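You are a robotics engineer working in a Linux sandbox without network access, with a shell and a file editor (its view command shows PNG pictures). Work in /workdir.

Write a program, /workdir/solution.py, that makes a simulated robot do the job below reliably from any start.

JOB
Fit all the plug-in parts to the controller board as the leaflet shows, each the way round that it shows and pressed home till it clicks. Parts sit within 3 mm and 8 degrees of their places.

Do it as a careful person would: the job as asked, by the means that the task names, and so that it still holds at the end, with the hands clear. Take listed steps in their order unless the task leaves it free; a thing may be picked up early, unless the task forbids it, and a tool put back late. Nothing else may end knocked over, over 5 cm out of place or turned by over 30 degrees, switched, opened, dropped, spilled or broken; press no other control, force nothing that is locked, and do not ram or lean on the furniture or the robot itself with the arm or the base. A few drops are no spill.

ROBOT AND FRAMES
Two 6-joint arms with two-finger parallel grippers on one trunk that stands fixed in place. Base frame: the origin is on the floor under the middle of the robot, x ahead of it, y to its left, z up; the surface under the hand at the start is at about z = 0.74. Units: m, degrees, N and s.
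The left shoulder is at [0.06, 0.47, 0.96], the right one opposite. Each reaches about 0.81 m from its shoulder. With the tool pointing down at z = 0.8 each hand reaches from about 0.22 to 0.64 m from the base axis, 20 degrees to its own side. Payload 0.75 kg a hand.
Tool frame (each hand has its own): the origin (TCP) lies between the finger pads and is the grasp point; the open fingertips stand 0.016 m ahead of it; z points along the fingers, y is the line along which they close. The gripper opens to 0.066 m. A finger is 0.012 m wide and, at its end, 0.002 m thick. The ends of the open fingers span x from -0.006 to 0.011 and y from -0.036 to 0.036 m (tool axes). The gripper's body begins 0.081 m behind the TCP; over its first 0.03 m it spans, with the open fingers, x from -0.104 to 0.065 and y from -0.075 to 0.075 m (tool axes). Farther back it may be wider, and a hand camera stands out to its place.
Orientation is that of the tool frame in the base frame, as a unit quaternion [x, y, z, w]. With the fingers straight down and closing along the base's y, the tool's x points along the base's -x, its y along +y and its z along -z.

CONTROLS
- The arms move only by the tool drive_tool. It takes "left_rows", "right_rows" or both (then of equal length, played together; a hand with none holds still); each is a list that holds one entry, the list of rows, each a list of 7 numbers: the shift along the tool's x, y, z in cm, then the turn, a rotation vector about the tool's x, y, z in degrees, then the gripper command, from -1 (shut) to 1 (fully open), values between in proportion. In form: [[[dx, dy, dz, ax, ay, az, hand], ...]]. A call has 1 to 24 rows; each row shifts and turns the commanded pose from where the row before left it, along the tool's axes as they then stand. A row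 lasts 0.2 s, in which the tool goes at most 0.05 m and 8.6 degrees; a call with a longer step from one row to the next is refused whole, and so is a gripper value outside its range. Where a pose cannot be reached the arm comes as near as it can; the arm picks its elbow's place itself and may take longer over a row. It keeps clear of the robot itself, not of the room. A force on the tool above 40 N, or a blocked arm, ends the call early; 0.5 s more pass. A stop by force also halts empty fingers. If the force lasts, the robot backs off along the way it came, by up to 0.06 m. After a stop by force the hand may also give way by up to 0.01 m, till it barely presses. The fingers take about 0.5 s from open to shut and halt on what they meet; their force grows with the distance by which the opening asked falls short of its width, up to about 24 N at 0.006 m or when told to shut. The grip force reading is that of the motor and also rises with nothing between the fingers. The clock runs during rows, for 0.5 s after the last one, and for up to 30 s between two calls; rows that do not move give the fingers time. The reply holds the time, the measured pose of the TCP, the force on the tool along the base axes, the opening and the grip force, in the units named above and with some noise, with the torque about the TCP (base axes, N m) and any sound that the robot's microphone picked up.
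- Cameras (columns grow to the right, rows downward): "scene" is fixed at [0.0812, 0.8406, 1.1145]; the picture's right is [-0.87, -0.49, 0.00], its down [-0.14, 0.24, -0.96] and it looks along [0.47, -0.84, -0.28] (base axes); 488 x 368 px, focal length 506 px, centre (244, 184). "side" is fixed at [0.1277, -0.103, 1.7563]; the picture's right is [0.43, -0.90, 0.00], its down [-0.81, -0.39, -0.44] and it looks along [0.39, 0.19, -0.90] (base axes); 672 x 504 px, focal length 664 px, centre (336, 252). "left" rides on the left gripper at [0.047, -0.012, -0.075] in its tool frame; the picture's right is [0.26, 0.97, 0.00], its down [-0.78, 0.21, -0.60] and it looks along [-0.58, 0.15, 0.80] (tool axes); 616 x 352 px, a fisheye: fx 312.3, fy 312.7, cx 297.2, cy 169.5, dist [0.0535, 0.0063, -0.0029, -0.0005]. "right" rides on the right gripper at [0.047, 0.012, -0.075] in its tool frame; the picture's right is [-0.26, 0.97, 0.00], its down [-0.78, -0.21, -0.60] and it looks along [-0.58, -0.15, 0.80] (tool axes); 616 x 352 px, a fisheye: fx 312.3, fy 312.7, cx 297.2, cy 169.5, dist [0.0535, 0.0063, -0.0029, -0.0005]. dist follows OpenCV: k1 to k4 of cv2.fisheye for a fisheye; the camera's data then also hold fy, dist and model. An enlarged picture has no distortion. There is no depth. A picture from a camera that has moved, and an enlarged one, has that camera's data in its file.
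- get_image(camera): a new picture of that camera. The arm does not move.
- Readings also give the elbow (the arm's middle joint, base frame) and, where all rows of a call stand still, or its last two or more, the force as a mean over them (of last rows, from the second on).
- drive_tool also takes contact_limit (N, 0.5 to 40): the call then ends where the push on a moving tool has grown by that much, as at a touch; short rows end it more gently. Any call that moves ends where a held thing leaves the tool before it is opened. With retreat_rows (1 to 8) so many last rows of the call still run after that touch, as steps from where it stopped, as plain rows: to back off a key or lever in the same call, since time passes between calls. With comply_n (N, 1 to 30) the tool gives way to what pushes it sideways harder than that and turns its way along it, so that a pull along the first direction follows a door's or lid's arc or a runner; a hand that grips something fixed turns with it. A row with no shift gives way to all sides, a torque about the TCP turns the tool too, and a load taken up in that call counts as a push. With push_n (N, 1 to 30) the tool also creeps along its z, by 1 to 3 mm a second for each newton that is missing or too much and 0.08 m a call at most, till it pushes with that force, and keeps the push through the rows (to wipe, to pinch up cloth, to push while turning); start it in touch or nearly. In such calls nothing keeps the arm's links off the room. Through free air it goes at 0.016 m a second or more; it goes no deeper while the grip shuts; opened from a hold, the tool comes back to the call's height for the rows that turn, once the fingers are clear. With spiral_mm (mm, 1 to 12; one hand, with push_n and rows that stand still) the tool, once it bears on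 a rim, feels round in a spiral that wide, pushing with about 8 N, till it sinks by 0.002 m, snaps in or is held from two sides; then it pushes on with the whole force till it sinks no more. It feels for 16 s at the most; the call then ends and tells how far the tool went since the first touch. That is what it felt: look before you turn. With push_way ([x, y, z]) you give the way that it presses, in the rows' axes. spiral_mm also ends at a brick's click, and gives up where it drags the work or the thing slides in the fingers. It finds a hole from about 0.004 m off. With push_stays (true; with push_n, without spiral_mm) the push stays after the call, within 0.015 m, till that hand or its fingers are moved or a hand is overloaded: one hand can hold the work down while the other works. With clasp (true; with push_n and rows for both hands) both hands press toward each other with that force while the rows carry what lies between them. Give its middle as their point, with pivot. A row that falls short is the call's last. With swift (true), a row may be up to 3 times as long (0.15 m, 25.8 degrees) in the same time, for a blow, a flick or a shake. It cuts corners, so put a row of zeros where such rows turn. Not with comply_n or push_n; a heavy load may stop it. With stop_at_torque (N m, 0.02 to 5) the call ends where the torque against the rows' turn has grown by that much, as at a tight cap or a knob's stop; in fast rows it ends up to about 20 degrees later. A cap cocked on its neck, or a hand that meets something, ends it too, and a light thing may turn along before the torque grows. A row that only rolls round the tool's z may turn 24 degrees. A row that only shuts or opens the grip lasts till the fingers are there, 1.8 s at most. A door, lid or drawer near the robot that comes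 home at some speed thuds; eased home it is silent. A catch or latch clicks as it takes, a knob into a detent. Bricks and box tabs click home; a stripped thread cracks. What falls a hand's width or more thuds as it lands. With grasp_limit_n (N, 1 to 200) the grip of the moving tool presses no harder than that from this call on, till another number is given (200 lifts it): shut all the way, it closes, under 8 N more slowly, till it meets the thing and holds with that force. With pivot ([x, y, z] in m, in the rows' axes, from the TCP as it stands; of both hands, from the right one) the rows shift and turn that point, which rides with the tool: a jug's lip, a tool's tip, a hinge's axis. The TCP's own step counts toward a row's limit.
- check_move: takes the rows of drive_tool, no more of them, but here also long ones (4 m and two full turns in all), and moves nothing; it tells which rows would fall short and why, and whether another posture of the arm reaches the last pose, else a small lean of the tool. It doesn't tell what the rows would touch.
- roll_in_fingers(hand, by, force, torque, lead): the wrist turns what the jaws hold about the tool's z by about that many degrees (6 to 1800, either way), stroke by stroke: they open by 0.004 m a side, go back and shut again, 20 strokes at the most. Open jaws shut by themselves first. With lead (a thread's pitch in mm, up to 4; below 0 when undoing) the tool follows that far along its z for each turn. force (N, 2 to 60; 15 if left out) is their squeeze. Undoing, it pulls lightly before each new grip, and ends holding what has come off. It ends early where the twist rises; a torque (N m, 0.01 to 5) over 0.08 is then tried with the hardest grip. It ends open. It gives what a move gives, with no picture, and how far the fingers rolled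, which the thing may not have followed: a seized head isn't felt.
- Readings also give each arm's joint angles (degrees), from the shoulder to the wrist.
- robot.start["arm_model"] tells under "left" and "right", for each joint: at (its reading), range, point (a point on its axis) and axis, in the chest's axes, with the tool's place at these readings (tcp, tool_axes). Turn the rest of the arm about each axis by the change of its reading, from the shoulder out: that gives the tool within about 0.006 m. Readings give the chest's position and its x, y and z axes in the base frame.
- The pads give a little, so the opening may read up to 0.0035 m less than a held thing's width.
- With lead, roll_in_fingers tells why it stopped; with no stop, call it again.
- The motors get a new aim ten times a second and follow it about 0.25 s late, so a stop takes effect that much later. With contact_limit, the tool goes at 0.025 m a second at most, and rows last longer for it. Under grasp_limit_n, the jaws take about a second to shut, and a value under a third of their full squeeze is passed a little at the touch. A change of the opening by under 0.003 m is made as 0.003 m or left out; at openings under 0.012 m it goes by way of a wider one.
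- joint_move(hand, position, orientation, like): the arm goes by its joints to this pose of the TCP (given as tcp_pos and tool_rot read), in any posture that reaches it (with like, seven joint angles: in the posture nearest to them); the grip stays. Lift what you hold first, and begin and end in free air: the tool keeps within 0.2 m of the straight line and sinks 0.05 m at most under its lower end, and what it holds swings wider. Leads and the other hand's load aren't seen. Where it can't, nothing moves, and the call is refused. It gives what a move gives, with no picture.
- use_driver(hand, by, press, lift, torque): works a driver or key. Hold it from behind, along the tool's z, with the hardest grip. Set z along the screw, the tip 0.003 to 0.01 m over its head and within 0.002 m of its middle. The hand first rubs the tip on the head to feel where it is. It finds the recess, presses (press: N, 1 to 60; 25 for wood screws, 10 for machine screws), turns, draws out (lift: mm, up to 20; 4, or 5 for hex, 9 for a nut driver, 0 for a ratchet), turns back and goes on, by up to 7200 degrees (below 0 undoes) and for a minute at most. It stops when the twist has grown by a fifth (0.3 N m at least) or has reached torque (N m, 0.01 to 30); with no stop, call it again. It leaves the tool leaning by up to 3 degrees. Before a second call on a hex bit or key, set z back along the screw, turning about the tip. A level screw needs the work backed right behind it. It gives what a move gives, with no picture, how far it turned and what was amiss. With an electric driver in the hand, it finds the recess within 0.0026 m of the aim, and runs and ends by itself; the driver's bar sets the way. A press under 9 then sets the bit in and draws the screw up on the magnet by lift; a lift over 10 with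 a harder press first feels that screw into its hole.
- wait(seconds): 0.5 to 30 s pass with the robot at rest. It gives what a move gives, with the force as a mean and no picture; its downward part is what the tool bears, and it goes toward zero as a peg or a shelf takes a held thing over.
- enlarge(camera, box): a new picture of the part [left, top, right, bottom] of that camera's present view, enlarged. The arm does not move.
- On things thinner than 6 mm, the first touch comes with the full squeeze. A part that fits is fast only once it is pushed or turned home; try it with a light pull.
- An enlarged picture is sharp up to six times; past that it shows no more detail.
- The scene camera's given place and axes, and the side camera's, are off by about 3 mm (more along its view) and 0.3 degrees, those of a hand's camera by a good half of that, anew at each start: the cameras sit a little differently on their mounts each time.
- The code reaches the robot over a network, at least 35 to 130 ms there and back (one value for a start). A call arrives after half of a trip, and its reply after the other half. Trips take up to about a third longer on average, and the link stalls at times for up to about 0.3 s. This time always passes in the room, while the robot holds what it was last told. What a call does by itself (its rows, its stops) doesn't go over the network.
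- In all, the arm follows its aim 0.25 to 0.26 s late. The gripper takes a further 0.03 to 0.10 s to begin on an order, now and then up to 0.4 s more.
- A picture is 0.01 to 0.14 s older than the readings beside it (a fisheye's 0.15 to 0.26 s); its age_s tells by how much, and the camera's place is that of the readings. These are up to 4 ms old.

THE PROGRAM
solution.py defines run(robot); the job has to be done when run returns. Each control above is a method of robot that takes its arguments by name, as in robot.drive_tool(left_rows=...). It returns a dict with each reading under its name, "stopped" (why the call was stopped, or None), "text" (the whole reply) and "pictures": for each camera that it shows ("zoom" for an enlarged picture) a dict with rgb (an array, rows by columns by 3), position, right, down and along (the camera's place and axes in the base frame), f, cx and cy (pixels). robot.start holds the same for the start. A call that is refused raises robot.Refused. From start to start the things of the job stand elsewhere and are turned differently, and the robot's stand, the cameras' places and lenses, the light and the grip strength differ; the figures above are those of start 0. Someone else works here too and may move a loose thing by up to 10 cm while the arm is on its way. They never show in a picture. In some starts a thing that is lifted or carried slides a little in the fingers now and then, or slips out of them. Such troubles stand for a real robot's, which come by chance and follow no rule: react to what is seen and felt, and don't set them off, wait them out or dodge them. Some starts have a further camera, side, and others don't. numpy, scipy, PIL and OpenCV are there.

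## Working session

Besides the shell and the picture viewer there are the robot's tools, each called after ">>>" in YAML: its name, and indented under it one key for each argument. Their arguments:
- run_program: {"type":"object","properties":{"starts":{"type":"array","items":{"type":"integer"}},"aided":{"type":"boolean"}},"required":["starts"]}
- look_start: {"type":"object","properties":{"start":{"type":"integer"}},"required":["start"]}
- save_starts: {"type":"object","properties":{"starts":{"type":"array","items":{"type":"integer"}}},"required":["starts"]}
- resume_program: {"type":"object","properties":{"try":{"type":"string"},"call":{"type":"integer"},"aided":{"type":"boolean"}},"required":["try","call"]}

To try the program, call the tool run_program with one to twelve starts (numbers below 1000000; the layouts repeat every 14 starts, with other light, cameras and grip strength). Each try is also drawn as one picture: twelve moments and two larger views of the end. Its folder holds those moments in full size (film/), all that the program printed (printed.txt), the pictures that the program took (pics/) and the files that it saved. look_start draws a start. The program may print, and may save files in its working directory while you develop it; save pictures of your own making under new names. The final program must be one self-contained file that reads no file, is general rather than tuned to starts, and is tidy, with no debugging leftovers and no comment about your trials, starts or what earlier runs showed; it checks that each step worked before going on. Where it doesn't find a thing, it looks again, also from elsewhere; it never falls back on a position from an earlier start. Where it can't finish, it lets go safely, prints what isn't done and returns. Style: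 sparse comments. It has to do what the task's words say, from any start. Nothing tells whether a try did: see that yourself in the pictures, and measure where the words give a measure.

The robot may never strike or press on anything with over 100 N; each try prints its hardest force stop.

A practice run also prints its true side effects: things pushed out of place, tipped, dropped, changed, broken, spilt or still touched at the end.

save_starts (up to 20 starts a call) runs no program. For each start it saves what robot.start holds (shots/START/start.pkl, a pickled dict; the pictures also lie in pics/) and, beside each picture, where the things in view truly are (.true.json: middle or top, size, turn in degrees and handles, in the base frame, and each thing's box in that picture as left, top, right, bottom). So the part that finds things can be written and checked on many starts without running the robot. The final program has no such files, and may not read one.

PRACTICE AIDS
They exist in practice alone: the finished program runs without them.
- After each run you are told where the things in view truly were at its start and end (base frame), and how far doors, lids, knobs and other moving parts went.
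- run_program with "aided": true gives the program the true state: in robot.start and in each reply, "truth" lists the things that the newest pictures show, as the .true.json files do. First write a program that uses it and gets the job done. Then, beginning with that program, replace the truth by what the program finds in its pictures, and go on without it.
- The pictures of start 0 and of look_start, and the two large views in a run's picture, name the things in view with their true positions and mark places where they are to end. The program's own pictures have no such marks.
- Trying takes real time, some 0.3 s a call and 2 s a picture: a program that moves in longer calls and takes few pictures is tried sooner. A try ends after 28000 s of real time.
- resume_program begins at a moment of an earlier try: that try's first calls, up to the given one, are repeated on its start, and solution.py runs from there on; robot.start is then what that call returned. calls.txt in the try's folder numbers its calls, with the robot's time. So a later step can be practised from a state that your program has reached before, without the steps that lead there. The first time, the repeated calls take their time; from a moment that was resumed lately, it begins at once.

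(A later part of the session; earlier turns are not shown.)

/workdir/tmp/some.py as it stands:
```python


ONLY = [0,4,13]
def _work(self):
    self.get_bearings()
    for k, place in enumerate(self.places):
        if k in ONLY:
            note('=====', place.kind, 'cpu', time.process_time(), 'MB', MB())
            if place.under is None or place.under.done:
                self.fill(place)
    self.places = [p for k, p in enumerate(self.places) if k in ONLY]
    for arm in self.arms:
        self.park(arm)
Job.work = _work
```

```bash
cd /workdir && cat src/search.py src/table.py; cat exp/devlog.py exp/some.py
```

```text
# ---------------------------------------------------------------- finding a part's pose from scratch

def facing(d):
    """Camera axes that look along d."""
    right = unit(np.cross(d, Z if abs(d[2]) < 0.9 else X))
    return np.stack([right, np.cross(d, right), d], 1)


def paint_odds(tints, paint):
    ground = np.max([likeness(tints, PAINT_NAMES.index(n)) for n in ('mat', 'table', 'wood')], 0)
    like = likeness(tints, paint)
    return like / (like + 0.7 * ground + 0.1)


def body_points(shape, eye, pitch):
    """Seen surface points with their paints, and points of a ring around the silhouette."""
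    R = facing(unit(shape.middle - eye))
    n = int((np.linalg.norm(shape.size) * 0.55 + 0.003) / pitch)
    grid = np.stack(np.meshgrid(np.arange(-n, n + 1), np.arange(-n, n + 1)), -1) * pitch
    pts = (shape.middle + grid @ R[:, :2].T).reshape(-1, 3)
    depth = shape.hits(eye, pts - eye)
    first, hit = depth.argmin(1), np.isfinite(depth.min(1))
    mask = hit.reshape(grid.shape[:2]).astype(np.uint8)
    away = cv2.distanceTransform(1 - mask, cv2.DIST_L2, 3).ravel() * pitch
    ring = (away > 0.0013) & (away < 0.0013 + 1.3 * pitch)
    return eye + (pts[hit] - eye) * depth.min(1)[hit, None], shape.paint[first[hit]], pts[ring]


class Finder:
    """Outlines of a shape from all sides, to be tried against a picture."""
    SIDES, TURNS, SCALE, SIZE, RANGE = 260, 30, 1500, 144, 0.13

    def __init__(self, shape):
        self.shape = shape
        self.paints = sorted(set(shape.paint))
        self.main = shape.paint[0]
        rng = np.random.default_rng(0)
        index, axes = [], []
        for i in range(self.SIDES):
            h = 1 - (2 * i + 1) / self.SIDES
            R = facing(np.array([np.sqrt(1 - h * h) * np.cos(i * 2.39996), np.sqrt(1 - h * h) * np.sin(i * 2.39996), h]))
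            eye = shape.middle - self.RANGE * R[:, 2]

            def flat(p):
                c = (p - eye) @ R
                return (c[:, 0] + 1j * c[:, 1]) / c[:, 2] * self.RANGE * self.SCALE

            o = shape.outline(eye, 0.0012)
            pick = self.choose(o['weight'], 72)
            edge = flat(o['pts'][pick])
            run = flat(o['pts'][pick] + 1e-4 * units(shape.e1 - shape.e0)[o['e'][pick]]) - edge
            body, paint, ring = body_points(shape, eye, 0.0013)
            pick = rng.permutation(len(body))[np.arange(44) % len(body)]
            ring = ring[self.choose(np.ones(len(ring)), 24)]
            spots = np.concatenate([edge, flat(body[pick]), flat(ring)])
            for k in range(self.TURNS):
                a = 2 * np.pi * k / self.TURNS
                layer = np.concatenate([np.round((np.angle(run) + a + np.pi / 2) / np.pi * 8) % 8,
                                        8 + np.searchsorted(self.paints, paint[pick]), np.full(24, 8 + len(self.paints))])
                z = spots * np.exp(1j * a) + (1 + 1j) * self.SIZE / 2
                index.append(((layer * self.SIZE + np.round(z.imag)) * self.SIZE + np.round(z.real)).astype(np.int32))
                axes.append(rz(a) @ R.T)
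        self.index, self.axes = np.array(index), np.array(axes, np.float32)
        self.nearest = KDTree(self.axes.reshape(-1, 9))

    @staticmethod
    def choose(weights, n):
        total = np.cumsum(weights)
        return np.searchsorted(total, (np.arange(n) + 0.5) / n * total[-1])

    def guesses(self, view, point, axes):
        """The score and the middle of a part near the point, for each of these orientations."""
        eye = view.eye
        R = facing(unit(point - eye))
        grid = (np.stack(np.meshgrid(np.arange(self.SIZE), np.arange(self.SIZE)), -1) - self.SIZE / 2) / self.SCALE
        uv = view.project(point + grid @ R[:, :2].T)
        level = int(np.clip(np.log2(view.f / np.linalg.norm(point - eye) / self.SCALE), 0, 3))
        rgb = view.sample(uv, level)
        seen = view.inside(uv)
        gx, gy = cv2.Sobel(rgb, -1, 1, 0) / 4, cv2.Sobel(rgb, -1, 0, 1) / 4
        xx, xy, yy = dot(gx, gx), dot(gx, gy), dot(gy, gy)
        jump = (xx + yy) / (rgb.mean(2) + 50) ** 2
        jump, angle = seen * jump / (jump + 0.15 ** 2), 0.5 * np.arctan2(2 * xy, xx - yy)
        layers = [cv2.GaussianBlur(cv2.dilate((jump * np.cos(angle - k * np.pi / 8) ** 8).astype(np.float32),
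                                              np.ones((3, 3))), (0, 0), 0.8) for k in range(8)]
        tints = tint(rgb)
        layers += [np.where(seen, paint_odds(tints, p), 0.4) for p in self.paints]
        layers.append(1 - layers[8 + self.paints.index(self.main)])
        flat = (np.clip(layers, 0, 1) * 255).astype(np.uint8).ravel()
        moves = np.array([(x, y) for x in range(-12, 13, 2) for y in range(-12, 13, 2) if x * x + y * y <= 150])
        table = np.stack([np.roll(flat, -(y * self.SIZE + x)) for x, y in moves], 1)
        score = np.concatenate([table[self.index[k:k + 500]].sum(1, dtype=np.uint16) for k in range(0, len(self.index), 500)])
        score = score[self.nearest.query((R.T @ axes).reshape(-1, 9))[1]]
        return score.max(1) / 255 / self.index.shape[1], point + moves[score.argmax(1)] / self.SCALE @ R[:, :2].T


finder_of = lru_cache(2)(lambda kind: Finder(SHAPES[kind]))


def colour_match(view, shape, T, others):
    """How well the paints of the shape at T agree with the picture, inside and around it, and over what area (mm2)."""
    body, paint, ring = body_points(shape, apply(inv(T), view.eye), 0.001)
    body, ring = apply(T, body), apply(T, ring)
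    uv, around = view.project(body), view.project(ring)
    ok, free = view.inside(uv) & in_sight(view.eye, body, others), view.inside(around) & in_sight(view.eye, ring, others)
    if ok.sum() < 10 or free.sum() < 5:
        return 0.0, 1
    inner = np.maximum(paint_odds(tint(view.sample(uv[ok][None], 1)[0]), paint[ok]), 0.45 * (paint[ok] == METAL)).mean()
    leak = paint_odds(tint(view.sample(around[free][None], 1)[0]), shape.paint[0]).mean()
    return inner - 0.6 * leak, ok.sum()


LEVEL = np.diag([.004, .004, .0005, .3 * RAD, .3 * RAD, 12 * RAD])


def across(ray, shift, turn):
    """A spread for one picture, which tells little about depth."""
    spread = loose(shift, turn)
    spread[:3, :3] = facing(unit(ray)) * [shift, shift, 1e-4]
    return spread


class Sighting:
    """A part's pose as some pictures show it; score tells how well it fits, evidence how much of them it explains."""

    def __init__(self, views, kind, T, spread, others=(), levels=(3, 2, 2, 1, 1), count=160):
        self.views, self.kind, self.others, self.spread = views, kind, others, spread
        self.pose, self.edges, length, _ = fit_pose(views, SHAPES[kind], T, spread, levels, others, count)
        colours, areas = np.transpose([colour_match(view, SHAPES[kind], self.pose, others) for view in views])
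        self.score = self.edges + 0.5 * np.average(colours, weights=areas)
        self.evidence = (self.edges - 0.2) * length + 0.15 * (colours - 0.35) @ areas
        self.evidence += 0.12 * abs(self.evidence) * (spread is LEVEL)

    @property
    def middle(self):
        return apply(self.pose, SHAPES[self.kind].middle)

    def refined(self):
        return Sighting(self.views, self.kind, self.pose, self.spread, self.others, (1, 1, 0), 400)

    def or_turned(self, margin=0.0):
        """This sighting, or the part another way round if that explains more."""
        shape = SHAPES[self.kind]
        turns = [R for R in Rotation.create_group('O').as_matrix() if np.abs(np.log(np.abs(R) @ shape.bulk / shape.bulk)).max() < 0.29]
        tried = [Sighting(self.views, self.kind, self.pose @ frame(R, shape.centre - R @ shape.centre), self.spread, self.others, (2, 2, 1))
                 for R in turns if np.trace(R) < 2.9]
        rival = best_of(tried, 2)
        return rival if rival.evidence > self.evidence + margin * abs(self.evidence) else self


def best_of(sightings, n):
    return max((s.refined() for s in sorted(sightings, key=lambda s: -s.evidence)[:n]), key=lambda s: s.evidence)


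def unlike(axes, ranking, n):
    """The n best orientations that differ clearly from each other, a half turn aside."""
    used = []
    while len(used) < n:
        used.append(ranking.argmax())
        alike = (axes * axes[used[-1]]).sum(1)
        ranking = np.where(np.abs(alike[:, 0] + alike[:, 1]) + alike[:, 2] > 1 + 2 * np.cos(22 * RAD), -1, ranking)
    return used


def locate(views, kind, point, floor, others=()):
    """The best pose of any for a part that lies near the point, level on a floor of that height or any other way."""
    shape, finder = SHAPES[kind], finder_of(kind)
    eyes = np.array([view.eye for view in views])
    axes = facing(unit(point - eyes[0])) @ finder.axes
    scores, middles = map(np.array, zip(*(finder.guesses(view, point, axes) for view in views)))
    rays, tried = units(middles - eyes[:, None]), []

    def attempt(R, middle, spread):
        tried.append(Sighting(views, kind, frame(R, middle - R @ shape.middle), spread, others, (2, 2, 1, 1)))

    level, upright = np.abs(axes[:, 2]).max(1) > np.cos(11 * RAD), axes[:, 2, 2] > 0.5
    for i in unlike(axes, scores.sum(0) * (level & upright), 2) + unlike(axes, scores.sum(0) * (level & ~upright), 4):
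        k = np.abs(axes[i, 2]).argmax()
        R = rot(rotvec(axes[i]))
        R = rot(cross(R[:, k] * np.sign(R[2, k]), Z)) @ R
        spots = eyes + rays[:, i] * ((floor + ((shape.middle - shape.hull) @ R[2]).max() - eyes[:, 2]) / rays[:, i, 2])[:, None]
        for spot in spots if np.ptp(spots, axis=0).max() > 0.003 else [spots.mean(0)]:
            attempt(R, spot, LEVEL)
    for i in unlike(axes, scores.sum(0), 4):
        across = np.eye(3) - rays[:, i, :, None] * rays[:, i, None]
        attempt(rot(rotvec(axes[i])), np.linalg.solve(across.sum(0) + 1e-3 * np.eye(3), dot(across, eyes[:, None]).sum(0) + 1e-3 * point),
                loose(0.004, 12))
    return best_of(tried, 4).or_turned()


# ---------------------------------------------------------------- what lies on the table

def plan_view(view, middle, cells, pitch, z):
    """The picture as if seen from above: grid points, their colours and which of them are seen."""
    steps = np.arange(-cells, cells) * pitch
    pts = np.stack(np.meshgrid(middle[0] + steps, middle[1] + steps, [z], indexing='ij'), -1)[:, :, 0]
    uv = view.project(pts)
    level = int(np.clip(np.log2(view.f * pitch / np.linalg.norm(view.eye - middle)), 0, 3))
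    return pts, view.sample(uv, level), view.inside(uv)


def board_guesses(view, middle):
    """Poses of the board whose colours, seen from above, match the picture best."""
    pitch, weights = 0.003, np.array([1, 1, 0.2], np.float32)
    pts, rgb, seen = plan_view(view, middle, 120, pitch, MAT_TOP + PCB / 1000)
    mat = PAINT_TINT[PAINT_NAMES.index('mat')]
    picture = np.where(seen[..., None], tint(rgb), mat) * weights
    x, y = combinations(*[np.arange(-46, 47) * pitch] * 2)
    depth = BOARD.hits(100 * Z, np.stack([x, y, 0 * x - 100], 1))
    model = (np.where(np.isfinite(depth.min(1))[:, None], PAINT_TINT[BOARD.paint[depth.argmin(1)]], mat) * weights).reshape(93, 93, 3)
    found = []
    for yaw in range(0, 360, 4):
        turned = cv2.warpAffine(model, cv2.getRotationMatrix2D((46, 46), yaw, 1), (93, 93), borderMode=cv2.BORDER_REPLICATE)
        _, score, _, (j, i) = cv2.minMaxLoc(cv2.matchTemplate(picture, turned, cv2.TM_CCOEFF_NORMED))
        found.append((score, frame(rz(yaw * RAD), [*pts[i + 46, j + 46, :2], MAT_TOP])))
    best = max(found, key=lambda f: f[0])[1]
    return best, best @ frame(rz(np.pi))


def square(n):
    return np.ones((n, n), np.uint8)


def patches(mask):
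    """The connected patches of a mask, as arrays of cells."""
    _, labels, stats, _ = cv2.connectedComponentsWithStats(mask.astype(np.uint8))
    return [np.argwhere(labels[i:i + h, j:j + w] == k) + [i, j] for k, (j, i, w, h, _) in enumerate(stats) if k]


def peaks(signs, least):
    cells = np.argwhere((signs == cv2.dilate(signs, square(17))) & (signs > least))
    return cells[np.argsort(-signs[tuple(cells.T)])]


def strays(view, kind, things):
    """Points over the board, the first of the things, whose colour suits that kind of part better than what should be there."""
    board = things[0][1]
    pts, rgb, seen = plan_view(view, apply(board, BOARD.middle), 100, 0.0014, MAT_TOP + 0.03)
    depth, paint = np.full(seen.shape, np.inf), np.full(seen.shape, PAINT_NAMES.index('mat'))
    for shape, T in things:
        hits = shape.hits(apply(inv(T), view.eye), (pts - view.eye).reshape(-1, 3) @ T[:3, :3]).reshape(*seen.shape, -1)
        paint, depth = np.where(hits.min(2) < depth, shape.paint[hits.argmin(2)], paint), np.minimum(hits.min(2), depth)
    tints = tint(rgb)
    known = np.max([cv2.dilate(np.uint8(paint == p), square(3)) * likeness(tints, p) for p in np.unique(paint)], 0)
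    like = np.max([likeness(tints, p) for p in set(SHAPES[kind].paint)], 0)
    near = cv2.dilate(np.uint8(np.isfinite(depth)), square(31))
    signs = cv2.GaussianBlur(np.float32(near * seen * ramp(4 * (like - known))), (0, 0), 3)
    return [(signs[i, j], pts[i, j]) for i, j in peaks(signs, 0.2)]


GREY_PARTS = {'heat sink': (1, -0.3), 'regulator': (0.8, 0.9), 'knob': (-0.1, 1)}


class Chart:
    """The table from above, mm by mm, put together from the hands' pictures."""
    HUES = np.array([PAINT_NAMES.index(p) for p in (*DRIVER_PAINTS, 'teal', 'orange', 'green', 'pink', 'metal', 'wood', 'mat')])
    BLACK, GREY, WOOD, MAT, BARE = (PAINT_NAMES.index(p) for p in ('black', 'metal', 'wood', 'mat', 'table'))

    def __init__(self, board):
        self.board = board
        self.tints = np.zeros((*Heights.CELLS, 3), np.float16)
        self.rough, self.merit = np.zeros((2, *Heights.CELLS), np.float16)

    @staticmethod
    def points(cells):
        return np.concatenate([cells / 1000 + Heights.ORIGIN, np.full((len(cells), 1), MAT_TOP)], 1)

    def add(self, view, point, reach, anew=False):
        """Chart a picture where it has the best view so far or, anew, wherever it has a fair one."""
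        n = int(reach * 1000)
        i, j = np.clip(Heights.cells(point), n, Heights.CELLS - n)
        pts, rgb, seen = plan_view(view, self.points(np.array([[i, j]]))[0], n, 0.001, MAT_TOP)
        way = view.eye - pts
        seen &= ~BOARD_ROOM.hides(apply(inv(self.board), view.eye), apply(inv(self.board), pts.reshape(-1, 3))).reshape(seen.shape)
        tints = tint(rgb)
        steep = np.hypot(*np.gradient(tints[..., 2]))
        rough = cv2.blur(np.where(cv2.erode(seen.astype(np.uint8), square(5)), np.minimum(steep, 0.2), 0), (5, 5))
        merit = seen * way[..., 2] ** 2 / dot(way, way) ** 1.25
        window = np.s_[i - n:i + n, j - n:j + n]
        use = seen & (units(way)[..., 2] > 0.55) if anew else merit > self.merit[window]
        for layer, values in ((self.tints, tints), (self.rough, rough), (self.merit, merit)):
            layer[window][use] = values[use]

    @staticmethod
    def shadow(seen):
        """The cells that a sighted part covers in its last picture."""
        hull, view = apply(seen.pose, SHAPES[seen.kind].hull), seen.views[-1]
        pts = view.ground(view.project(np.concatenate([hull + 0.004 * way for way in (X, Y, -X, -Y)])), MAT_TOP)
        return cv2.fillConvexPoly(np.zeros(Heights.CELLS, np.uint8), cv2.convexHull(np.stack(Heights.cells(pts)[::-1], 1)), 1) > 0

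    def ground_at(self, point):
        return min(self.ground[Heights.cells(point)], MAT_TOP)

    def hue_off(self, paint):
        return np.hypot(*np.moveaxis(self.tints[..., :2] - PAINT_TINT[paint, :2], -1, 0))

    def lay_out(self):
        """Find the mat, and the leaflet that leans behind it."""
        plain = cv2.morphologyEx(((self.hue_off(self.MAT) < 0.06) & (self.merit > 0)).astype(np.uint8), cv2.MORPH_OPEN, square(15))
        cells = [p for p in patches(plain) if len(p) > 8000]
        if not cells:
            raise Setback('the mat was not found')
        centre, size, angle = cv2.minAreaRect(np.concatenate(cells))
        quarter = round(angle / 90)
        self.mat = frame(rz((angle - 90 * quarter) * RAD), self.points(np.array([centre]))[0])
        self.half = np.roll(size, quarter) / 2000 + 0.004
        self.slab = Solid([box(0, 0, -12, *(self.half * 2000), -1, 'mat')])
        x, y = self.half[0] + np.arange(8, 100) / 1000, np.arange(-360, 360) / 1000
        light = self.tints[..., 2][Heights.cells(apply(self.mat, np.stack(combinations(x, y, 0.0), 1)))].reshape(len(x), -1)
        rise = cv2.blur(np.float32(light[4:] - light[:-4]), (15, 1))
        row = np.median(rise[:, 210:-210], axis=1).argmax()
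        foot = np.minimum(rise[max(row - 3, 0):row + 4].max(0), 0.15)
        left = y[np.convolve(foot, np.ones(420), 'valid').argmax()]
        self.leaflet = x[row] + 0.006, left - 0.012, left + 0.432
        i, j = np.indices(Heights.CELLS, np.float32) / 1000
        x, y = (np.float32(k[0]) * i + np.float32(k[1]) * j + np.float32(k @ [*Heights.ORIGIN, 0, 1]) for k in inv(self.mat)[:2])
        self.beyond = np.maximum(np.abs(x) - self.half[0], np.abs(y) - self.half[1]).astype(np.float16)
        behind = x - self.leaflet[0]
        wide = np.maximum(self.leaflet[1] - y, y - self.leaflet[2])
        self.ground = np.where(self.beyond < 0, MAT_TOP, TABLE + np.clip(1.9 * behind, 0, 0.27) * (wide < 0)).astype(np.float32)
        self.open = ((behind < -0.009) | (wide > 0.2 * behind)) & (np.abs(x + 0.05) < 0.27) & (np.abs(y) < 0.53)
        self.label = (np.abs(x + self.half[0] - 0.016) < 0.014) & (np.abs(y) < 0.086)

    def sort_out(self):
        """Tell what stands out from the ground: cloths, and small things by their paints."""
        on_mat, rim = self.beyond < -0.007, np.abs(self.beyond - 0.001) < 0.008
        light, tinted = self.tints[..., 2], self.hue_off(self.BARE)
        self.cloth = np.zeros(Heights.CELLS, np.uint8)
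        for cells in patches(cv2.morphologyEx(np.uint8(self.open & (self.beyond > 0.004) & (tinted > 0.2)), cv2.MORPH_OPEN, square(5))):
            self.cloth[tuple(cells.T)] = len(cells) > 2200
        self.cloth = cv2.morphologyEx(self.cloth, cv2.MORPH_CLOSE, square(21))
        odd = np.where(on_mat, self.hue_off(self.MAT) > 0.1, tinted > 0.12) | (self.rough > 0.055) | (light < 4.2)
        odd &= self.open & (self.merit > 0) & (cv2.dilate(self.cloth, square(9)) == 0)
        far = self.tints[odd][:, None, :2] - PAINT_TINT[self.HUES, :2]
        paint = self.HUES[dot(far, far).argmin(1)]
        dark = light[odd] < 4.45
        grey = np.isin(paint, (self.GREY, self.WOOD, self.MAT))
        paint[grey] = np.where((rim | self.label)[odd] & ~dark, self.BARE, np.where(dark, self.BLACK, self.GREY))[grey]
        self.paint = np.full(Heights.CELLS, self.BARE, np.uint8)
        self.paint[odd] = paint
        self.paint[cv2.morphologyEx(np.uint8(self.paint != self.BARE), cv2.MORPH_OPEN, square(3)) == 0] = self.BARE

    def spots(self, kind):
        """Where a part of that kind may lie, with the strength of the signs, best first."""
        weights = np.zeros(len(PAINTS), np.float32)
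        if kind in GREY_PARTS:
            weights[self.HUES] = -2
            weights[[self.GREY, self.BLACK]] = GREY_PARTS[kind]
        else:
            weights[[SHAPES[kind].paint[0], self.BLACK]] = 1, -0.5 if 'fuse' in kind else 0.2
        signs = cv2.GaussianBlur(weights[self.paint], (0, 0), 300 * min(SHAPES[kind].size.max(), 0.03))
        cells = peaks(signs, 0.04)
        points = self.points(cells)
        points[:, 2] = np.minimum(self.ground[tuple(cells.T)], MAT_TOP) + 0.007
        return list(zip(signs[tuple(cells.T)], points))

    def heights(self, wary, without=False):
        """Ground, cloths and loose things, these as tall as they may be or only as they surely are."""
        things = np.uint8((self.paint != self.BARE) > without)
        things = cv2.morphologyEx(cv2.morphologyEx(things, cv2.MORPH_CLOSE, square(3)), cv2.MORPH_OPEN, square(7))
        dome = np.minimum(0.0015 * cv2.distanceTransform(self.cloth, cv2.DIST_L2, 3), 0.08)
        return Heights(self.ground + dome + cv2.erode(things, square(3 if wary else 7)) * np.float32(0.02 if wary else 0.007))


import pickle, time, traceback, os
np.set_printoptions(precision=2, suppress=True, linewidth=200)
LOG, OUT, NOW = [], open('out.txt', 'w', buffering=1), [0.0]
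NAME = {id(BOARD): 'board', **{id(s): k for k, s in SHAPES.items()}}
f1 = lambda a: ' '.join('%.1f' % x for x in a)
def out(*a): OUT.write('%6.1f ' % NOW[0] + ' '.join('%.2f' % x if isinstance(x, (float, np.floating)) else str(x) for x in a) + '\n')
def rel(S, T): D = inv(S) @ T; return f1(np.concatenate([D[:3, 3] * 1e3, rotvec(D) / RAD]))
def dump(d):
    with open('log.pk', 'ab') as f: pickle.dump(d, f)
def trace(tag, view, items=(), *notes, **more):
    NOW.append(0); out('#%d' % (len(NOW) - 2), tag, view.arm.name, *notes)
    rgb = view.raw
    dump(dict(kind='pic', tag=tag, jpg=cv2.imencode('.jpg', rgb, [1, 95])[1], f=view.f, c=view.centre, pose=view.pose.copy(), tool=view.arm.pose,
              width=view.arm.width, arm=view.arm.name, items=[(NAME.get(id(s)), T) for s, T in items], t=NOW[0], notes=notes, **more))
_read = Arm.read
def _r(s, reply):
    _read(s, reply); NOW[0] = reply['time']
    if reply.get('stopped') or reply.get('heard'): out('!!', s.name, reply.get('heard'), (reply.get('stopped') or '')[:150])
    extra = ' | '.join(l for l in reply['text'].split('\n') if l and 'joints allow' not in l and not l.startswith(('time', 'left_', 'right_', 'chest', 'heard', 'truth')))
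    if extra and not reply.get('stopped') and extra[:25] not in TEXTS[-1:]: TEXTS.append(extra[:25]); out('TEXT', s.name, extra[:300])
TEXTS = []
Arm.read = _r
_vinit = View.__init__
def _v(s, rgb, *a): _vinit(s, rgb, *a); s.raw = rgb
View.__init__ = _v
note = out
def _radial(s, v):
    o = unit((s.goal - s.arm.chain.shoulder) * (X + Y)); return np.array([o, np.cross(Z, o), Z]) @ np.array(v) * 1e3
Press.radial = _radial
_trace = trace
def trace(tag, views, *a, **k):
    for v in views if isinstance(views, list) else [views]: _trace(tag, v, *a, **k)
import resource
MB = lambda: resource.getrusage(resource.RUSAGE_SELF).ru_maxrss // 1024
_run = run
def run(robot):
    try: _run(robot)
    except Exception: out(traceback.format_exc()); print(traceback.format_exc()[-600:])
    out('END cpu', time.process_time(), 'MB', MB())
Job.PATIENCE = 6
WALL, T0, LIMIT = {}, time.time(), 150 * 60
class Overtime(BaseException): pass
_call = Arm.call
def _c(s, control, **k):
    if time.time() - T0 > LIMIT: raise Overtime()
    t, t0 = time.time(), NOW[0]
    r = _call(s, control, **k)
    w = WALL.setdefault(control, [0, 0.0]); w[0] += 1; w[1] += time.time() - t
    return r
Arm.call = _c
_survey = Workplace.survey
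def _s(s, *a):
    p = getattr(s, 'place', None)
    if p is not None:
        p.surveys = getattr(p, 'surveys', 0) + 1
        if p.surveys > 1: raise Missing('dev: not found')
    out('SURVEY'); _survey(s, *a)
Workplace.survey = _s
_fill = Job.fill
def _f(s, place):
    t, w = NOW[0], time.time()
    _fill(s, place)
    out('RESULT', s.places.index(place), place.kind, 'done' if place.done else 'FAILED ' + place.trouble, 'clicked', place.clicked, 'fail', place.failures, 'regrip', place.regrips, 'pokes', place.pokes, 'sim', int(NOW[0] - t), 'wall', int(time.time() - w))
Job.fill = _f
_run2 = run
def run(robot):
    try: _run2(robot)
    except Overtime: out('OVERTIME')
    out('WALL', int(time.time() - T0), {k: (n, int(t)) for k, (n, t) in WALL.items()})


ONLY = %s
def _work(self):
    self.get_bearings()
    for k, place in enumerate(self.places):
        if k in ONLY:
            note('=====', place.kind, 'cpu', time.process_time(), 'MB', MB())
            if place.under is None or place.under.done:
                self.fill(place)
    self.places = [p for k, p in enumerate(self.places) if k in ONLY]
    for arm in self.arms:
        self.park(arm)
Job.work = _work
```

```bash
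cd /workdir && cat src/vision.py; cat tmp/lg.sh; cat tmp/show.py; cat tmp/rp.py; nproc; free -m
```

```text
# ---------------------------------------------------------------- solids and pictures

# colour, how far the hue may stray, how far the brightness may stray
PAINTS = {
    'black': ((46, 47, 48), 0.14, 0.45), 'white': ((195, 196, 192), 0.10, 0.45), 'grey': ((120, 120, 125), 0.12, 0.5),
    'metal': ((150, 153, 156), 0.17, 1.0), 'gold': ((115, 97, 48), 0.33, 0.8), 'red': ((165, 48, 45), 0.28, 0.55),
    'purple': ((97, 61, 139), 0.19, 0.6), 'blue': ((49, 94, 180), 0.2, 0.6), 'yellow': ((197, 168, 49), 0.2, 0.6),
    'teal': ((46, 124, 127), 0.17, 0.55), 'orange': ((200, 114, 49), 0.22, 0.55), 'green': ((63, 142, 85), 0.17, 0.55),
    'pcb': ((48, 90, 60), 0.20, 0.5), 'pink': ((172, 142, 152), 0.10, 0.5), 'slate': ((62, 62, 66), 0.14, 0.5),
    'hole': ((14, 14, 15), 0.2, 0.4), 'mat': ((85, 111, 127), 0.07, 0.42), 'table': ((180, 181, 180), 0.06, 0.38),
    'wood': ((165, 135, 92), 0.10, 0.45),
}
PAINT_NAMES = list(PAINTS)
METAL = PAINT_NAMES.index('metal')


def tint(rgb):
    """Two hue values and a log brightness for each colour."""
    rgb = np.asarray(rgb, np.float32)
    r, g, b = rgb[..., 0], rgb[..., 1], rgb[..., 2]
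    m = (r + g + b) / 3 + 22
    return np.stack([(r - g) * 0.707 / m, (r + g - 2 * b) * 0.408 / m, np.log(m)], -1)


PAINT_TINT = tint([p[0] for p in PAINTS.values()])
PAINT_SPREAD = np.array([(p[1], p[1], p[2]) for p in PAINTS.values()], np.float32)


def likeness(tints, paint):
    d = (tints - PAINT_TINT[paint]) / PAINT_SPREAD[paint]
    return np.exp(-0.5 * (d[..., 0] ** 2 + d[..., 1] ** 2 + d[..., 2] ** 2))


def exposure(rgb):
    """Gains that bring the mat, or else the board or the table, to its known colour."""
    some = rgb[::6, ::6].reshape(-1, 3)
    tints = tint(some)
    for name, share, darkest in (('mat', 0.05, 60), ('pcb', 0.08, 45), ('table', 0.15, 120)):
        like = (np.linalg.norm(tints[:, :2] - PAINT_TINT[PAINT_NAMES.index(name), :2], axis=1) < 0.08) & (some[:, 1] > darkest)
        if like.mean() > share:
            return np.float32(PAINTS[name][0] / np.median(some[like], 0))
    return np.ones(3, np.float32)


def box(x, y, z0, sx, sy, z1, paint, bevel=0.0, weight=1.0):
    return (x - sx / 2, y - sy / 2, z0), (x + sx / 2, y + sy / 2, z1), paint, False, bevel, weight


def disc(x, y, z0, size, z1, paint, bevel=0.0, weight=1.0):
    return (x - size / 2, y - size / 2, z0), (x + size / 2, y + size / 2, z1), paint, True, bevel, weight


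class Solid:
    """A rigid thing of upright boxes and cylinders, given in mm."""

    def __init__(self, solids):
        self.lo = np.array([s[0] for s in solids]) / 1000
        self.hi = np.array([s[1] for s in solids]) / 1000
        self.round = np.array([s[3] for s in solids])
        self.middle = (self.lo.min(0) + self.hi.max(0)) / 2
        self.size = self.hi.max(0) - self.lo.min(0)

    def corners(self, i):
        lo, hi = self.lo[i], self.hi[i]
        if not self.round[i]:
            return np.stack(combinations(*zip(lo, hi)), 1)
        a, z = combinations(np.arange(12) * 30 * RAD, (lo[2], hi[2]))
        return np.stack([np.cos(a), np.sin(a), 0 * a], 1) * (hi - lo) / 2 + (hi + lo) / 2 * (X + Y) + np.outer(z, Z)

    def hits(self, eye, rays):
        """For each ray and solid, where the ray enters (in ray lengths); inf for a miss."""
        rays = np.where(np.abs(rays) < 1e-9, 1e-9, rays).astype(np.float32)
        near, far = [], []
        for k in range(3):
            a = np.outer(1 / rays[:, k], (self.lo[:, k] - eye[k]).astype(np.float32))
            b = np.outer(1 / rays[:, k], (self.hi[:, k] - eye[k]).astype(np.float32))
            near.append(np.minimum(a, b))
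            far.append(np.maximum(a, b))
        if self.round.any():
            c = ((self.lo + self.hi) / 2 - eye)[self.round, :2]
            radius = (self.hi - self.lo)[self.round, 0] / 2
            aa = dot(rays[:, :2], rays[:, :2])[:, None]
            t = rays[:, :2] @ c.T / aa
            left = t * t - (dot(c, c) - radius ** 2) / aa
            near[0][:, self.round] = np.where(left > 0, t - np.sqrt(np.abs(left)), np.inf)
            far[0][:, self.round] = t + np.sqrt(np.abs(left))
        enter = np.maximum(np.maximum(near[0], near[1]), near[2])
        return np.where((enter <= np.minimum(np.minimum(far[0], far[1]), far[2])) & (enter > 0), enter, np.inf)

    def hides(self, eye, pts):
        return self.hits(eye, pts - eye).min(1) < 1


class Shape(Solid):
    """A solid with its paints and edges."""

    def __init__(self, solids):
        super().__init__(solids)
        self.paint = np.array([PAINT_NAMES.index(s[2]) for s in solids])
        self.trust = np.array([s[5] for s in solids])
        edges = [e + (i,) for i, s in enumerate(solids) for e in self.edges_of(i, s[4] / 1000)]
        self.e0, self.e1, self.na, self.nb, self.bevel, self.kind, self.solid = map(np.array, zip(*edges))
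        self.length = np.linalg.norm(self.e1 - self.e0, axis=1)
        self.hull = np.concatenate([self.corners(i) for i in range(len(solids))])
        self.centre = np.average((self.lo + self.hi) / 2, 0, np.prod(self.hi - self.lo, 1))
        self.bulk = self.hi[0] - self.lo[0] if np.ptp(self.hi[0] - self.lo[0]) < 0.015 and self.hi[0, 2] - self.lo[0, 2] > 0.01 else self.size

    def edges_of(self, i, r):
        """Ends, the normals of both faces, the rounding and the kind (0 corner, 1 print, 2 flank of a cylinder)."""
        lo, hi = self.lo[i], self.hi[i]
        mid, half = (lo + hi) / 2, (hi - lo) / 2 - r
        flat = (hi - lo) < 1e-4
        kind = int(flat.any())
        if self.round[i]:
            ring = [np.array([np.cos(a), np.sin(a), 0]) for a in np.linspace(0, 2 * np.pi, 21)]
            for s in (np.sign(mid[2]),) if kind else (1, -1):
                c = mid + s * half[2] * Z
                for a, b in zip(ring, ring[1:]):
                    yield c + a * half[0] * 1.008, c + b * half[0] * 1.008, s * Z, unit(a + b), r, kind
                if not kind:
                    yield c, 2 * mid - c, X, -X, half[0] + r, 2
            return
        for k in np.flatnonzero(~flat):
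            a, b = sorted(np.delete(np.arange(3), k), key=lambda j: not flat[j])
            for sa in (np.sign(mid[a]) or 1,) if kind else (1, -1):
                for sb in (1, -1):
                    na, nb, run = sa * np.eye(3)[a], sb * np.eye(3)[b], half * np.eye(3)[k]
                    c = mid + half * (na + nb)
                    yield c - run, c + run, na, nb, r, kind

    def edge_points(self, eye, e, t):
        """The seen point at the fraction t of each edge e, the way out of the solid there, and the faces on both sides."""
        run = self.e1[e] - self.e0[e]
        core = self.e0[e] + t[:, None] * run
        fa, fb = dot(self.na[e], eye - core), dot(self.nb[e], eye - core)
        kind = self.kind[e]
        crease = (fa > 0) & (fb > 0) & (kind == 0)
        out = units(cross(run, core - eye))
        hint = np.where((kind == 1)[:, None], self.nb[e], self.na[e] + self.nb[e])
        out *= np.where(dot(out, hint) < 0, -1, 1)[:, None]
        pts = core + self.bevel[e][:, None] * np.where(crease[:, None], units(hint), out)
        faces = np.stack([self.na[e], self.nb[e]], 1) * np.stack([fa > 0, fb > 0], 1)[..., None] * (kind == 0)[:, None, None]
        swap = np.where(crease, dot(self.nb[e], out) < dot(self.na[e], out), fb > 0)
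        faces[swap] = faces[swap, ::-1]
        return pts, out, crease, faces, np.where(kind == 1, fa > 0, (fa > 0) | (fb > 0) | (kind == 2))

    def outline(self, eye, spacing, up=0 * Z, keep=None):
        """Points on the edges seen from eye, with the paints inside and outside (-1: unknown). Metal gleams where it faces up."""
        n = np.maximum(self.length / spacing, 0)
        count = np.floor(np.cumsum(n) + 0.5).astype(int)
        count = np.diff(count, prepend=0)
        e = np.repeat(np.arange(len(n)), count)
        t = (np.arange(len(e)) - np.repeat(np.cumsum(count) - count, count) + 0.5) / count[e]
        pts, out, crease, faces, ok = self.edge_points(eye, e, t)
        if keep is not None:
            ok &= keep(pts)
        e, pts, out, crease, faces = e[ok], pts[ok], out[ok], crease[ok], faces[ok]
        depth = self.hits(eye, pts + 6e-5 * out - eye)
        depth[np.arange(len(e)), self.solid[e]] = np.inf
        first = depth.argmin(1)
        reach = depth[np.arange(len(e)), first]
        ok = reach > 1 - 3e-4 / np.linalg.norm(pts - eye, axis=1)
        inner = self.paint[self.solid[e]]
        outer = np.where(crease, inner, np.where(np.isfinite(reach), self.paint[first], -1))
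        lit = faces @ up > 0.6
        gleam = (inner == METAL) * (1 * lit[:, 0] - lit[:, 1])
        weight = self.trust[self.solid[e]] * np.where(gleam, 1.0, np.where((inner == outer) | (inner == METAL) & up.any(), 0.35, 1.0))
        found = dict(e=e, pts=pts, out=out, inner=inner, outer=outer, weight=weight, gleam=gleam)
        return {k: v[ok] for k, v in found.items()}


class View:
    """A pinhole picture with its camera's pose."""

    def __init__(self, rgb, f, cx, cy, pose):
        self.rgb, self.f, self.centre, self.pose = rgb * exposure(rgb), f, np.array([cx, cy]), pose
        self.levels = [self.rgb]
        self.seen = None

    @property
    def eye(self):
        return self.pose[:3, 3]

    def level(self, k):
        while len(self.levels) <= k:
            self.levels.append(cv2.pyrDown(self.levels[-1]))
        return self.levels[k]

    def pixels(self, cam_pts):
        return self.centre + self.f * cam_pts[..., :2] / np.maximum(cam_pts[..., 2:], 1e-3)

    def project(self, pts):
        return self.pixels(apply(inv(self.pose), pts))

    def rays(self, uv):
        d = (np.asarray(uv, float) - self.centre) / self.f
        return np.concatenate([d, np.ones(d.shape[:-1] + (1,))], -1) @ self.pose[:3, :3].T

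    def ground(self, uv, z):
        d = self.rays(uv)
        return self.eye + d * ((z - self.eye[2]) / d[..., 2])[..., None]

    def inside(self, uv, border=4):
        h, w = self.rgb.shape[:2]
        ok = (uv[..., 0] > border) & (uv[..., 1] > border) & (uv[..., 0] < w - border) & (uv[..., 1] < h - border)
        if self.seen is not None:
            ok &= self.seen[np.clip(uv[..., 1], 0, h - 1).astype(int), np.clip(uv[..., 0], 0, w - 1).astype(int)] > 0
        return ok

    def sample(self, uv, level=0):
        uv = (uv / 2 ** level).astype(np.float32)
        return cv2.remap(self.level(level), uv[..., 0], uv[..., 1], cv2.INTER_LINEAR, borderMode=cv2.BORDER_REPLICATE)


REACH = 9


def in_sight(eye, pts, others):
    ok = np.ones(len(pts), bool)
    for other, U in others:
        ok &= ~other.hides(apply(inv(U), eye), apply(inv(U), pts))
    return ok


def edge_evidence(view, shape, T, level, others, count):
    """How well the picture shows each edge point of the shape, at each offset (pixels) across the edge."""
    C = inv(view.pose) @ T
    eye = inv(C)[:3, 3]
    span = np.linalg.norm(eye - shape.middle)
    spacing = max(np.sum(np.sort(shape.size)[1:]) * 5 / count, 3 * span / view.f) if shape.size.max() < 0.1 else \
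        max(5e-4, span * 3200 / view.f / count)
    o = shape.outline(eye, spacing, T[2, :3], lambda p: view.inside(view.pixels(apply(C, p))))
    ok = in_sight(view.eye, apply(T, o['pts'] + 4e-4 * o['out']), others)
    if ok.sum() < 12:
        return None
    o = {k: v[ok] for k, v in o.items()}
    cam = apply(C, o['pts'])
    uv = view.pixels(cam)
    run = view.pixels(cam + 1e-4 * units(shape.e1 - shape.e0)[o['e']] @ C[:3, :3].T) - uv
    weight = o['weight'] * np.clip(np.linalg.norm(run, axis=1) * cam[:, 2] / view.f / 1e-4 * 1.2, 0, 1)
    run = units(run)
    normal = np.stack([run[:, 1], -run[:, 0]], 1)
    normal *= np.sign(dot(normal, view.pixels(cam + 1e-4 * o['out'] @ C[:3, :3].T) - uv))[:, None]
    step = 2 ** level
    line = uv[:, None] + normal[:, None] * (step * np.arange(-REACH - 2, REACH + 3))[None, :, None]
    along = max(step, 2) * run[:, None]
    rgb = (view.sample(line, level) + view.sample(line + along, level) + view.sample(line - along, level)) / 3
    jump = np.linalg.norm(rgb[:, 3:-1] - rgb[:, 1:-3], axis=2) / (rgb[:, 2:-2].mean(2) + 50)
    tints = tint(rgb)
    inner, outer = o['inner'][:, None], o['outer'][:, None]
    fits = 0.08 + likeness(tints[:, :-4], inner)
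    beyond = np.where(outer < 0, 1.15 - likeness(tints[:, 4:], inner) * (inner != METAL) * 0.8, 0.15 + likeness(tints[:, 4:], np.maximum(outer, 0)))
    a, b, c = jump[:, :-2], jump[:, 1:-1], jump[:, 2:]
    peak = (b >= a) & (b > c)
    offset = step * (np.arange(-REACH + 1, REACH) + np.where(peak, 0.5 * (a - c) / np.minimum(a - 2 * b + c, -1e-6), 0))
    contrary = o['gleam'][:, None] * (tints[:, 4:-2, 2] - tints[:, 2:-4, 2]) > 0
    strength = peak * b * b / (b * b + 0.12 ** 2) * np.sqrt(fits * beyond)[:, 1:-1] * np.where(contrary, 0.3, 1)
    grad = (np.concatenate([normal, -dot(normal, cam[:, :2] / cam[:, 2:])[:, None]], 1) * view.f / cam[:, 2:]) @ view.pose[:3, :3].T
    J = np.concatenate([grad, cross(apply(T, o['pts']) - apply(T, shape.middle), grad)], 1)
    return J, offset, strength, weight, weight * spacing * 1000


def fit_pose(views, shape, T, spread, levels, others=(), count=260):
    """Refine the pose T, whose likely error (shift, turn; base axes) the columns of spread span.

    Gives the pose, how well its edges show, their length in the pictures (mm) and the covariance."""
    prior, stiff = T, np.linalg.inv(spread @ spread.T)
    for level in levels:
        found = [e for view in views if (e := edge_evidence(view, shape, T, level, others, count))]
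        if not found:
            return T, 0.0, 0.0, spread @ spread.T
        J, offset, strength, weight, length = map(np.concatenate, zip(*found))
        step, pivot = 2 ** level, apply(T, shape.middle)
        off = np.concatenate([pivot - apply(prior, shape.middle), rotvec(T[:3, :3] @ prior[:3, :3].T)])
        d = np.zeros(6)
        for width in (4.0, 3.0, 2.0, 1.4, 1.0, 0.8) if level else (3.0, 2.0, 1.3, 0.9, 0.7, 0.7):
            vote = strength ** 2 * np.exp(-0.5 * ((offset - (J @ d)[:, None]) / (width * step)) ** 2)
            total = vote.sum(1)
            w = weight * total / (total + 0.08) / (2.0 * step * max(width, 1)) ** 2
            H = (J.T * w) @ J + stiff
            d = np.linalg.solve(H, (J.T * w) @ ((vote * offset).sum(1) / (total + 1e-9)) - stiff @ off)
        T = twist(d, pivot) @ T
    shown = (strength * np.exp(-0.5 * ((offset - (J @ d)[:, None]) / (1.1 * max(step, 1.5))) ** 2)).max(1)
    return T, np.average(shown, weights=length), length.sum(), np.linalg.inv(H)


def loose(shift, turn):
    return np.diag(np.concatenate([np.ones(3) * shift, np.ones(3) * turn * RAD]))
#!/bin/bash
# lg.sh run from to [maxlines]: condensed log between sim times
awk -v a=$2 -v b=$3 '$1+0>=a && $1+0<=b' /workdir/runs/$1/out.txt | grep -v " sight " | awk '!(/^ *[0-9.]+ #/ && $3==p3 && $1==p1){print} {p3=$3;p1=$1}' | grep -vE "${5:-^$}" | cut -c1-150 | head -${4:-100}
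exec(open('/workdir/dev.py').read())
import sys
# show.py run_glob  expr(list of indexes | tag)  [cols] [scale]
P=pics(sys.argv[1]); a=sys.argv[2]
I=[i for i,l in enumerate(P) if l['tag'] in a.split(',')] if a[0].isalpha() else list(eval('np.r_['+a+']'))
ims=[]
for i in I:
    l=P[i]; v=lview(l); ims.append(label(draw(v,[(BOARD if k=='board' else SHAPES[k],T) for k,T in l['items'] if k]),'%d %s %s'%(i,l['tag'],' '.join('%.2f'%x if isinstance(x,float) else str(x) for x in l['notes'])[:50])))
c=int(sys.argv[3]) if len(sys.argv)>3 else min(len(ims),4)
sheet(ims,c,'/workdir/tmp/a.png',float(sys.argv[4]) if len(sys.argv)>4 else min(1,2.4/c))
exec(open('/workdir/dev.py').read())
import sys,time
f1=lambda a:' '.join('%.1f'%x for x in a)
def rel(S,T): D=inv(S)@T; return f1(np.concatenate([D[:3,3]*1e3,rotvec(D)/RAD]))
def groups(run,tag):
    G=[]
    for i,l in enumerate(pics(run)):
        l['i']=i; l['run']=run.split('/')[-1]
        if l['tag']!=tag: continue
        if G and G[-1][-1]['i']==i-1 and G[-1][-1]['t']==l['t']: G[-1].append(l)
        else: G.append([l])
    return G
def every(tag,*ns): return [g for n in ns for r in runs(n) for g in groups(r,tag)]
def crop(v,items,c,r=90,up=3):
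    u,w=v.project(c).astype(int); im=draw(v,items,up); im=np.pad(im,((r*up,)*2,(r*up,)*2,(0,0)))
    return im[w*up:(w+2*r)*up,u*up:(u+2*r)*up]
2
               total        used        free      shared  buff/cache   available
Mem:            3984         336        3512          13         363        3648
Swap:              0           0           0
```

```bash
cd /workdir && grep -E "RESULT|SETBACK|WALL|TIGHT|RESYNC|FELL|!!|TEXT" runs/029_start6/out.txt | cut -c1-260 | head -50
```

```text
 174.1 TIGHT right -22.33
 197.3 !! left snap 
 202.1 TIGHT right -14.68
 210.5 RESULT 0 red driver done clicked True fail 0 regrip 0 pokes 0 sim 77 wall 93
 312.6 !! left snap 
 321.6 RESULT 4 heat sink done clicked True fail 0 regrip 0 pokes 0 sim 111 wall 123
 360.7 TEXT left left hand out of reach, approached as far as the arm can: row 24 (row 24: the arm would meet the robot's body; short by 0.007 m and 1.0 degrees)
 361.6 RESYNC left 43.08 4.20 78.1 43.0 87.4 -56.3 54.4 -65.7
 362.3 !! left None stopped (left hand): the arm was blocked (hand on the robot's body); the commanded pose is now the measured one
 369.2 TEXT left stops so far: 1
 376.6 !! left thud 
 431.2 TEXT right right hand out of reach, approached as far as the arm can: row 4 (row 4: the arm would meet the robot's body; short by 0.003 m and 0.0 degrees) | stops so far: 1
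 432.3 TEXT right stops so far: 1
 433.1 TEXT right right hand out of reach, approached as far as the arm can: row 1 (row 1: the arm would meet the robot's body; short by 0.003 m and 0.0 degrees) | stops so far: 1
 434.2 TEXT right stops so far: 1
 435.2 SETBACK the fingers did not get to it
 443.7 RESYNC right 10.94 0.37 24.6 -15.1 123.7 0.0 71.5 -4.0
 464.6 TEXT right right hand out of reach, approached as far as the arm can: row 14 (row 14: the arm would meet the robot's body; short by 0.009 m and 7.0 degrees) | stops so far: 1
 464.6 RESYNC right 31.42 23.26 70.0 23.2 123.3 -64.1 41.3 -53.8
 464.6 SETBACK joint_move was refused: it found no way there; nothing moved
 466.2 TEXT left stops so far: 1
 474.1 RESYNC right 57.64 23.13 24.6 -15.1 123.7 0.0 71.5 -4.0
 501.0 TEXT right right hand out of reach, approached as far as the arm can: row 4 (row 4: the arm would meet the robot's body; short by 0.003 m and 0.0 degrees) | stops so far: 1
 502.1 TEXT right stops so far: 1
 503.0 TEXT right right hand out of reach, approached as far as the arm can: row 1 (row 1: the arm would meet the robot's body; short by 0.003 m and 0.0 degrees) | stops so far: 1
 504.7 SETBACK the fingers did not get to it
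 506.1 TEXT left stops so far: 1
 516.0 RESYNC right 11.64 0.75 49.7 36.7 89.6 0.2 73.5 1.6
 539.3 TEXT right right hand out of reach, approached as far as the arm can: row 2 (row 2: the arm would meet the robot's body; short by 0.004 m and 0.0 degrees) | stops so far: 1
 540.3 TEXT right stops so far: 1
 541.2 TEXT right right hand out of reach, approached as far as the arm can: row 1 (row 1: the arm would meet the robot's body; short by 0.003 m and 0.0 degrees) | stops so far: 1
 542.2 TEXT right stops so far: 1
 543.3 SETBACK the fingers did not get to it
 551.8 RESYNC right 20.32 0.54 24.6 -15.1 123.7 0.0 71.5 -4.0
 573.2 TEXT right right hand out of reach, approached as far as the arm can: row 13 (row 13: the arm would meet the robot's body; short by 0.008 m and 7.0 degrees) | stops so far: 1
 573.2 RESYNC right 41.54 29.69 72.1 24.5 124.2 -69.5 44.1 -47.0
 573.2 SETBACK joint_move was refused: it found no way there; nothing moved
 574.8 TEXT left stops so far: 1
 582.8 RESYNC right 69.34 28.97 24.6 -15.1 123.7 0.0 71.5 -4.0
 583.9 RESULT 13 plug FAILED joint_move was refused: it found no way there; nothing moved clicked False fail 5 regrip 1 pokes 0 sim 262 wall 414
 583.9 WALL 753 {'joint_move': (9, 7), 'drive_tool': (190, 579), 'enlarge': (87, 78)}
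```

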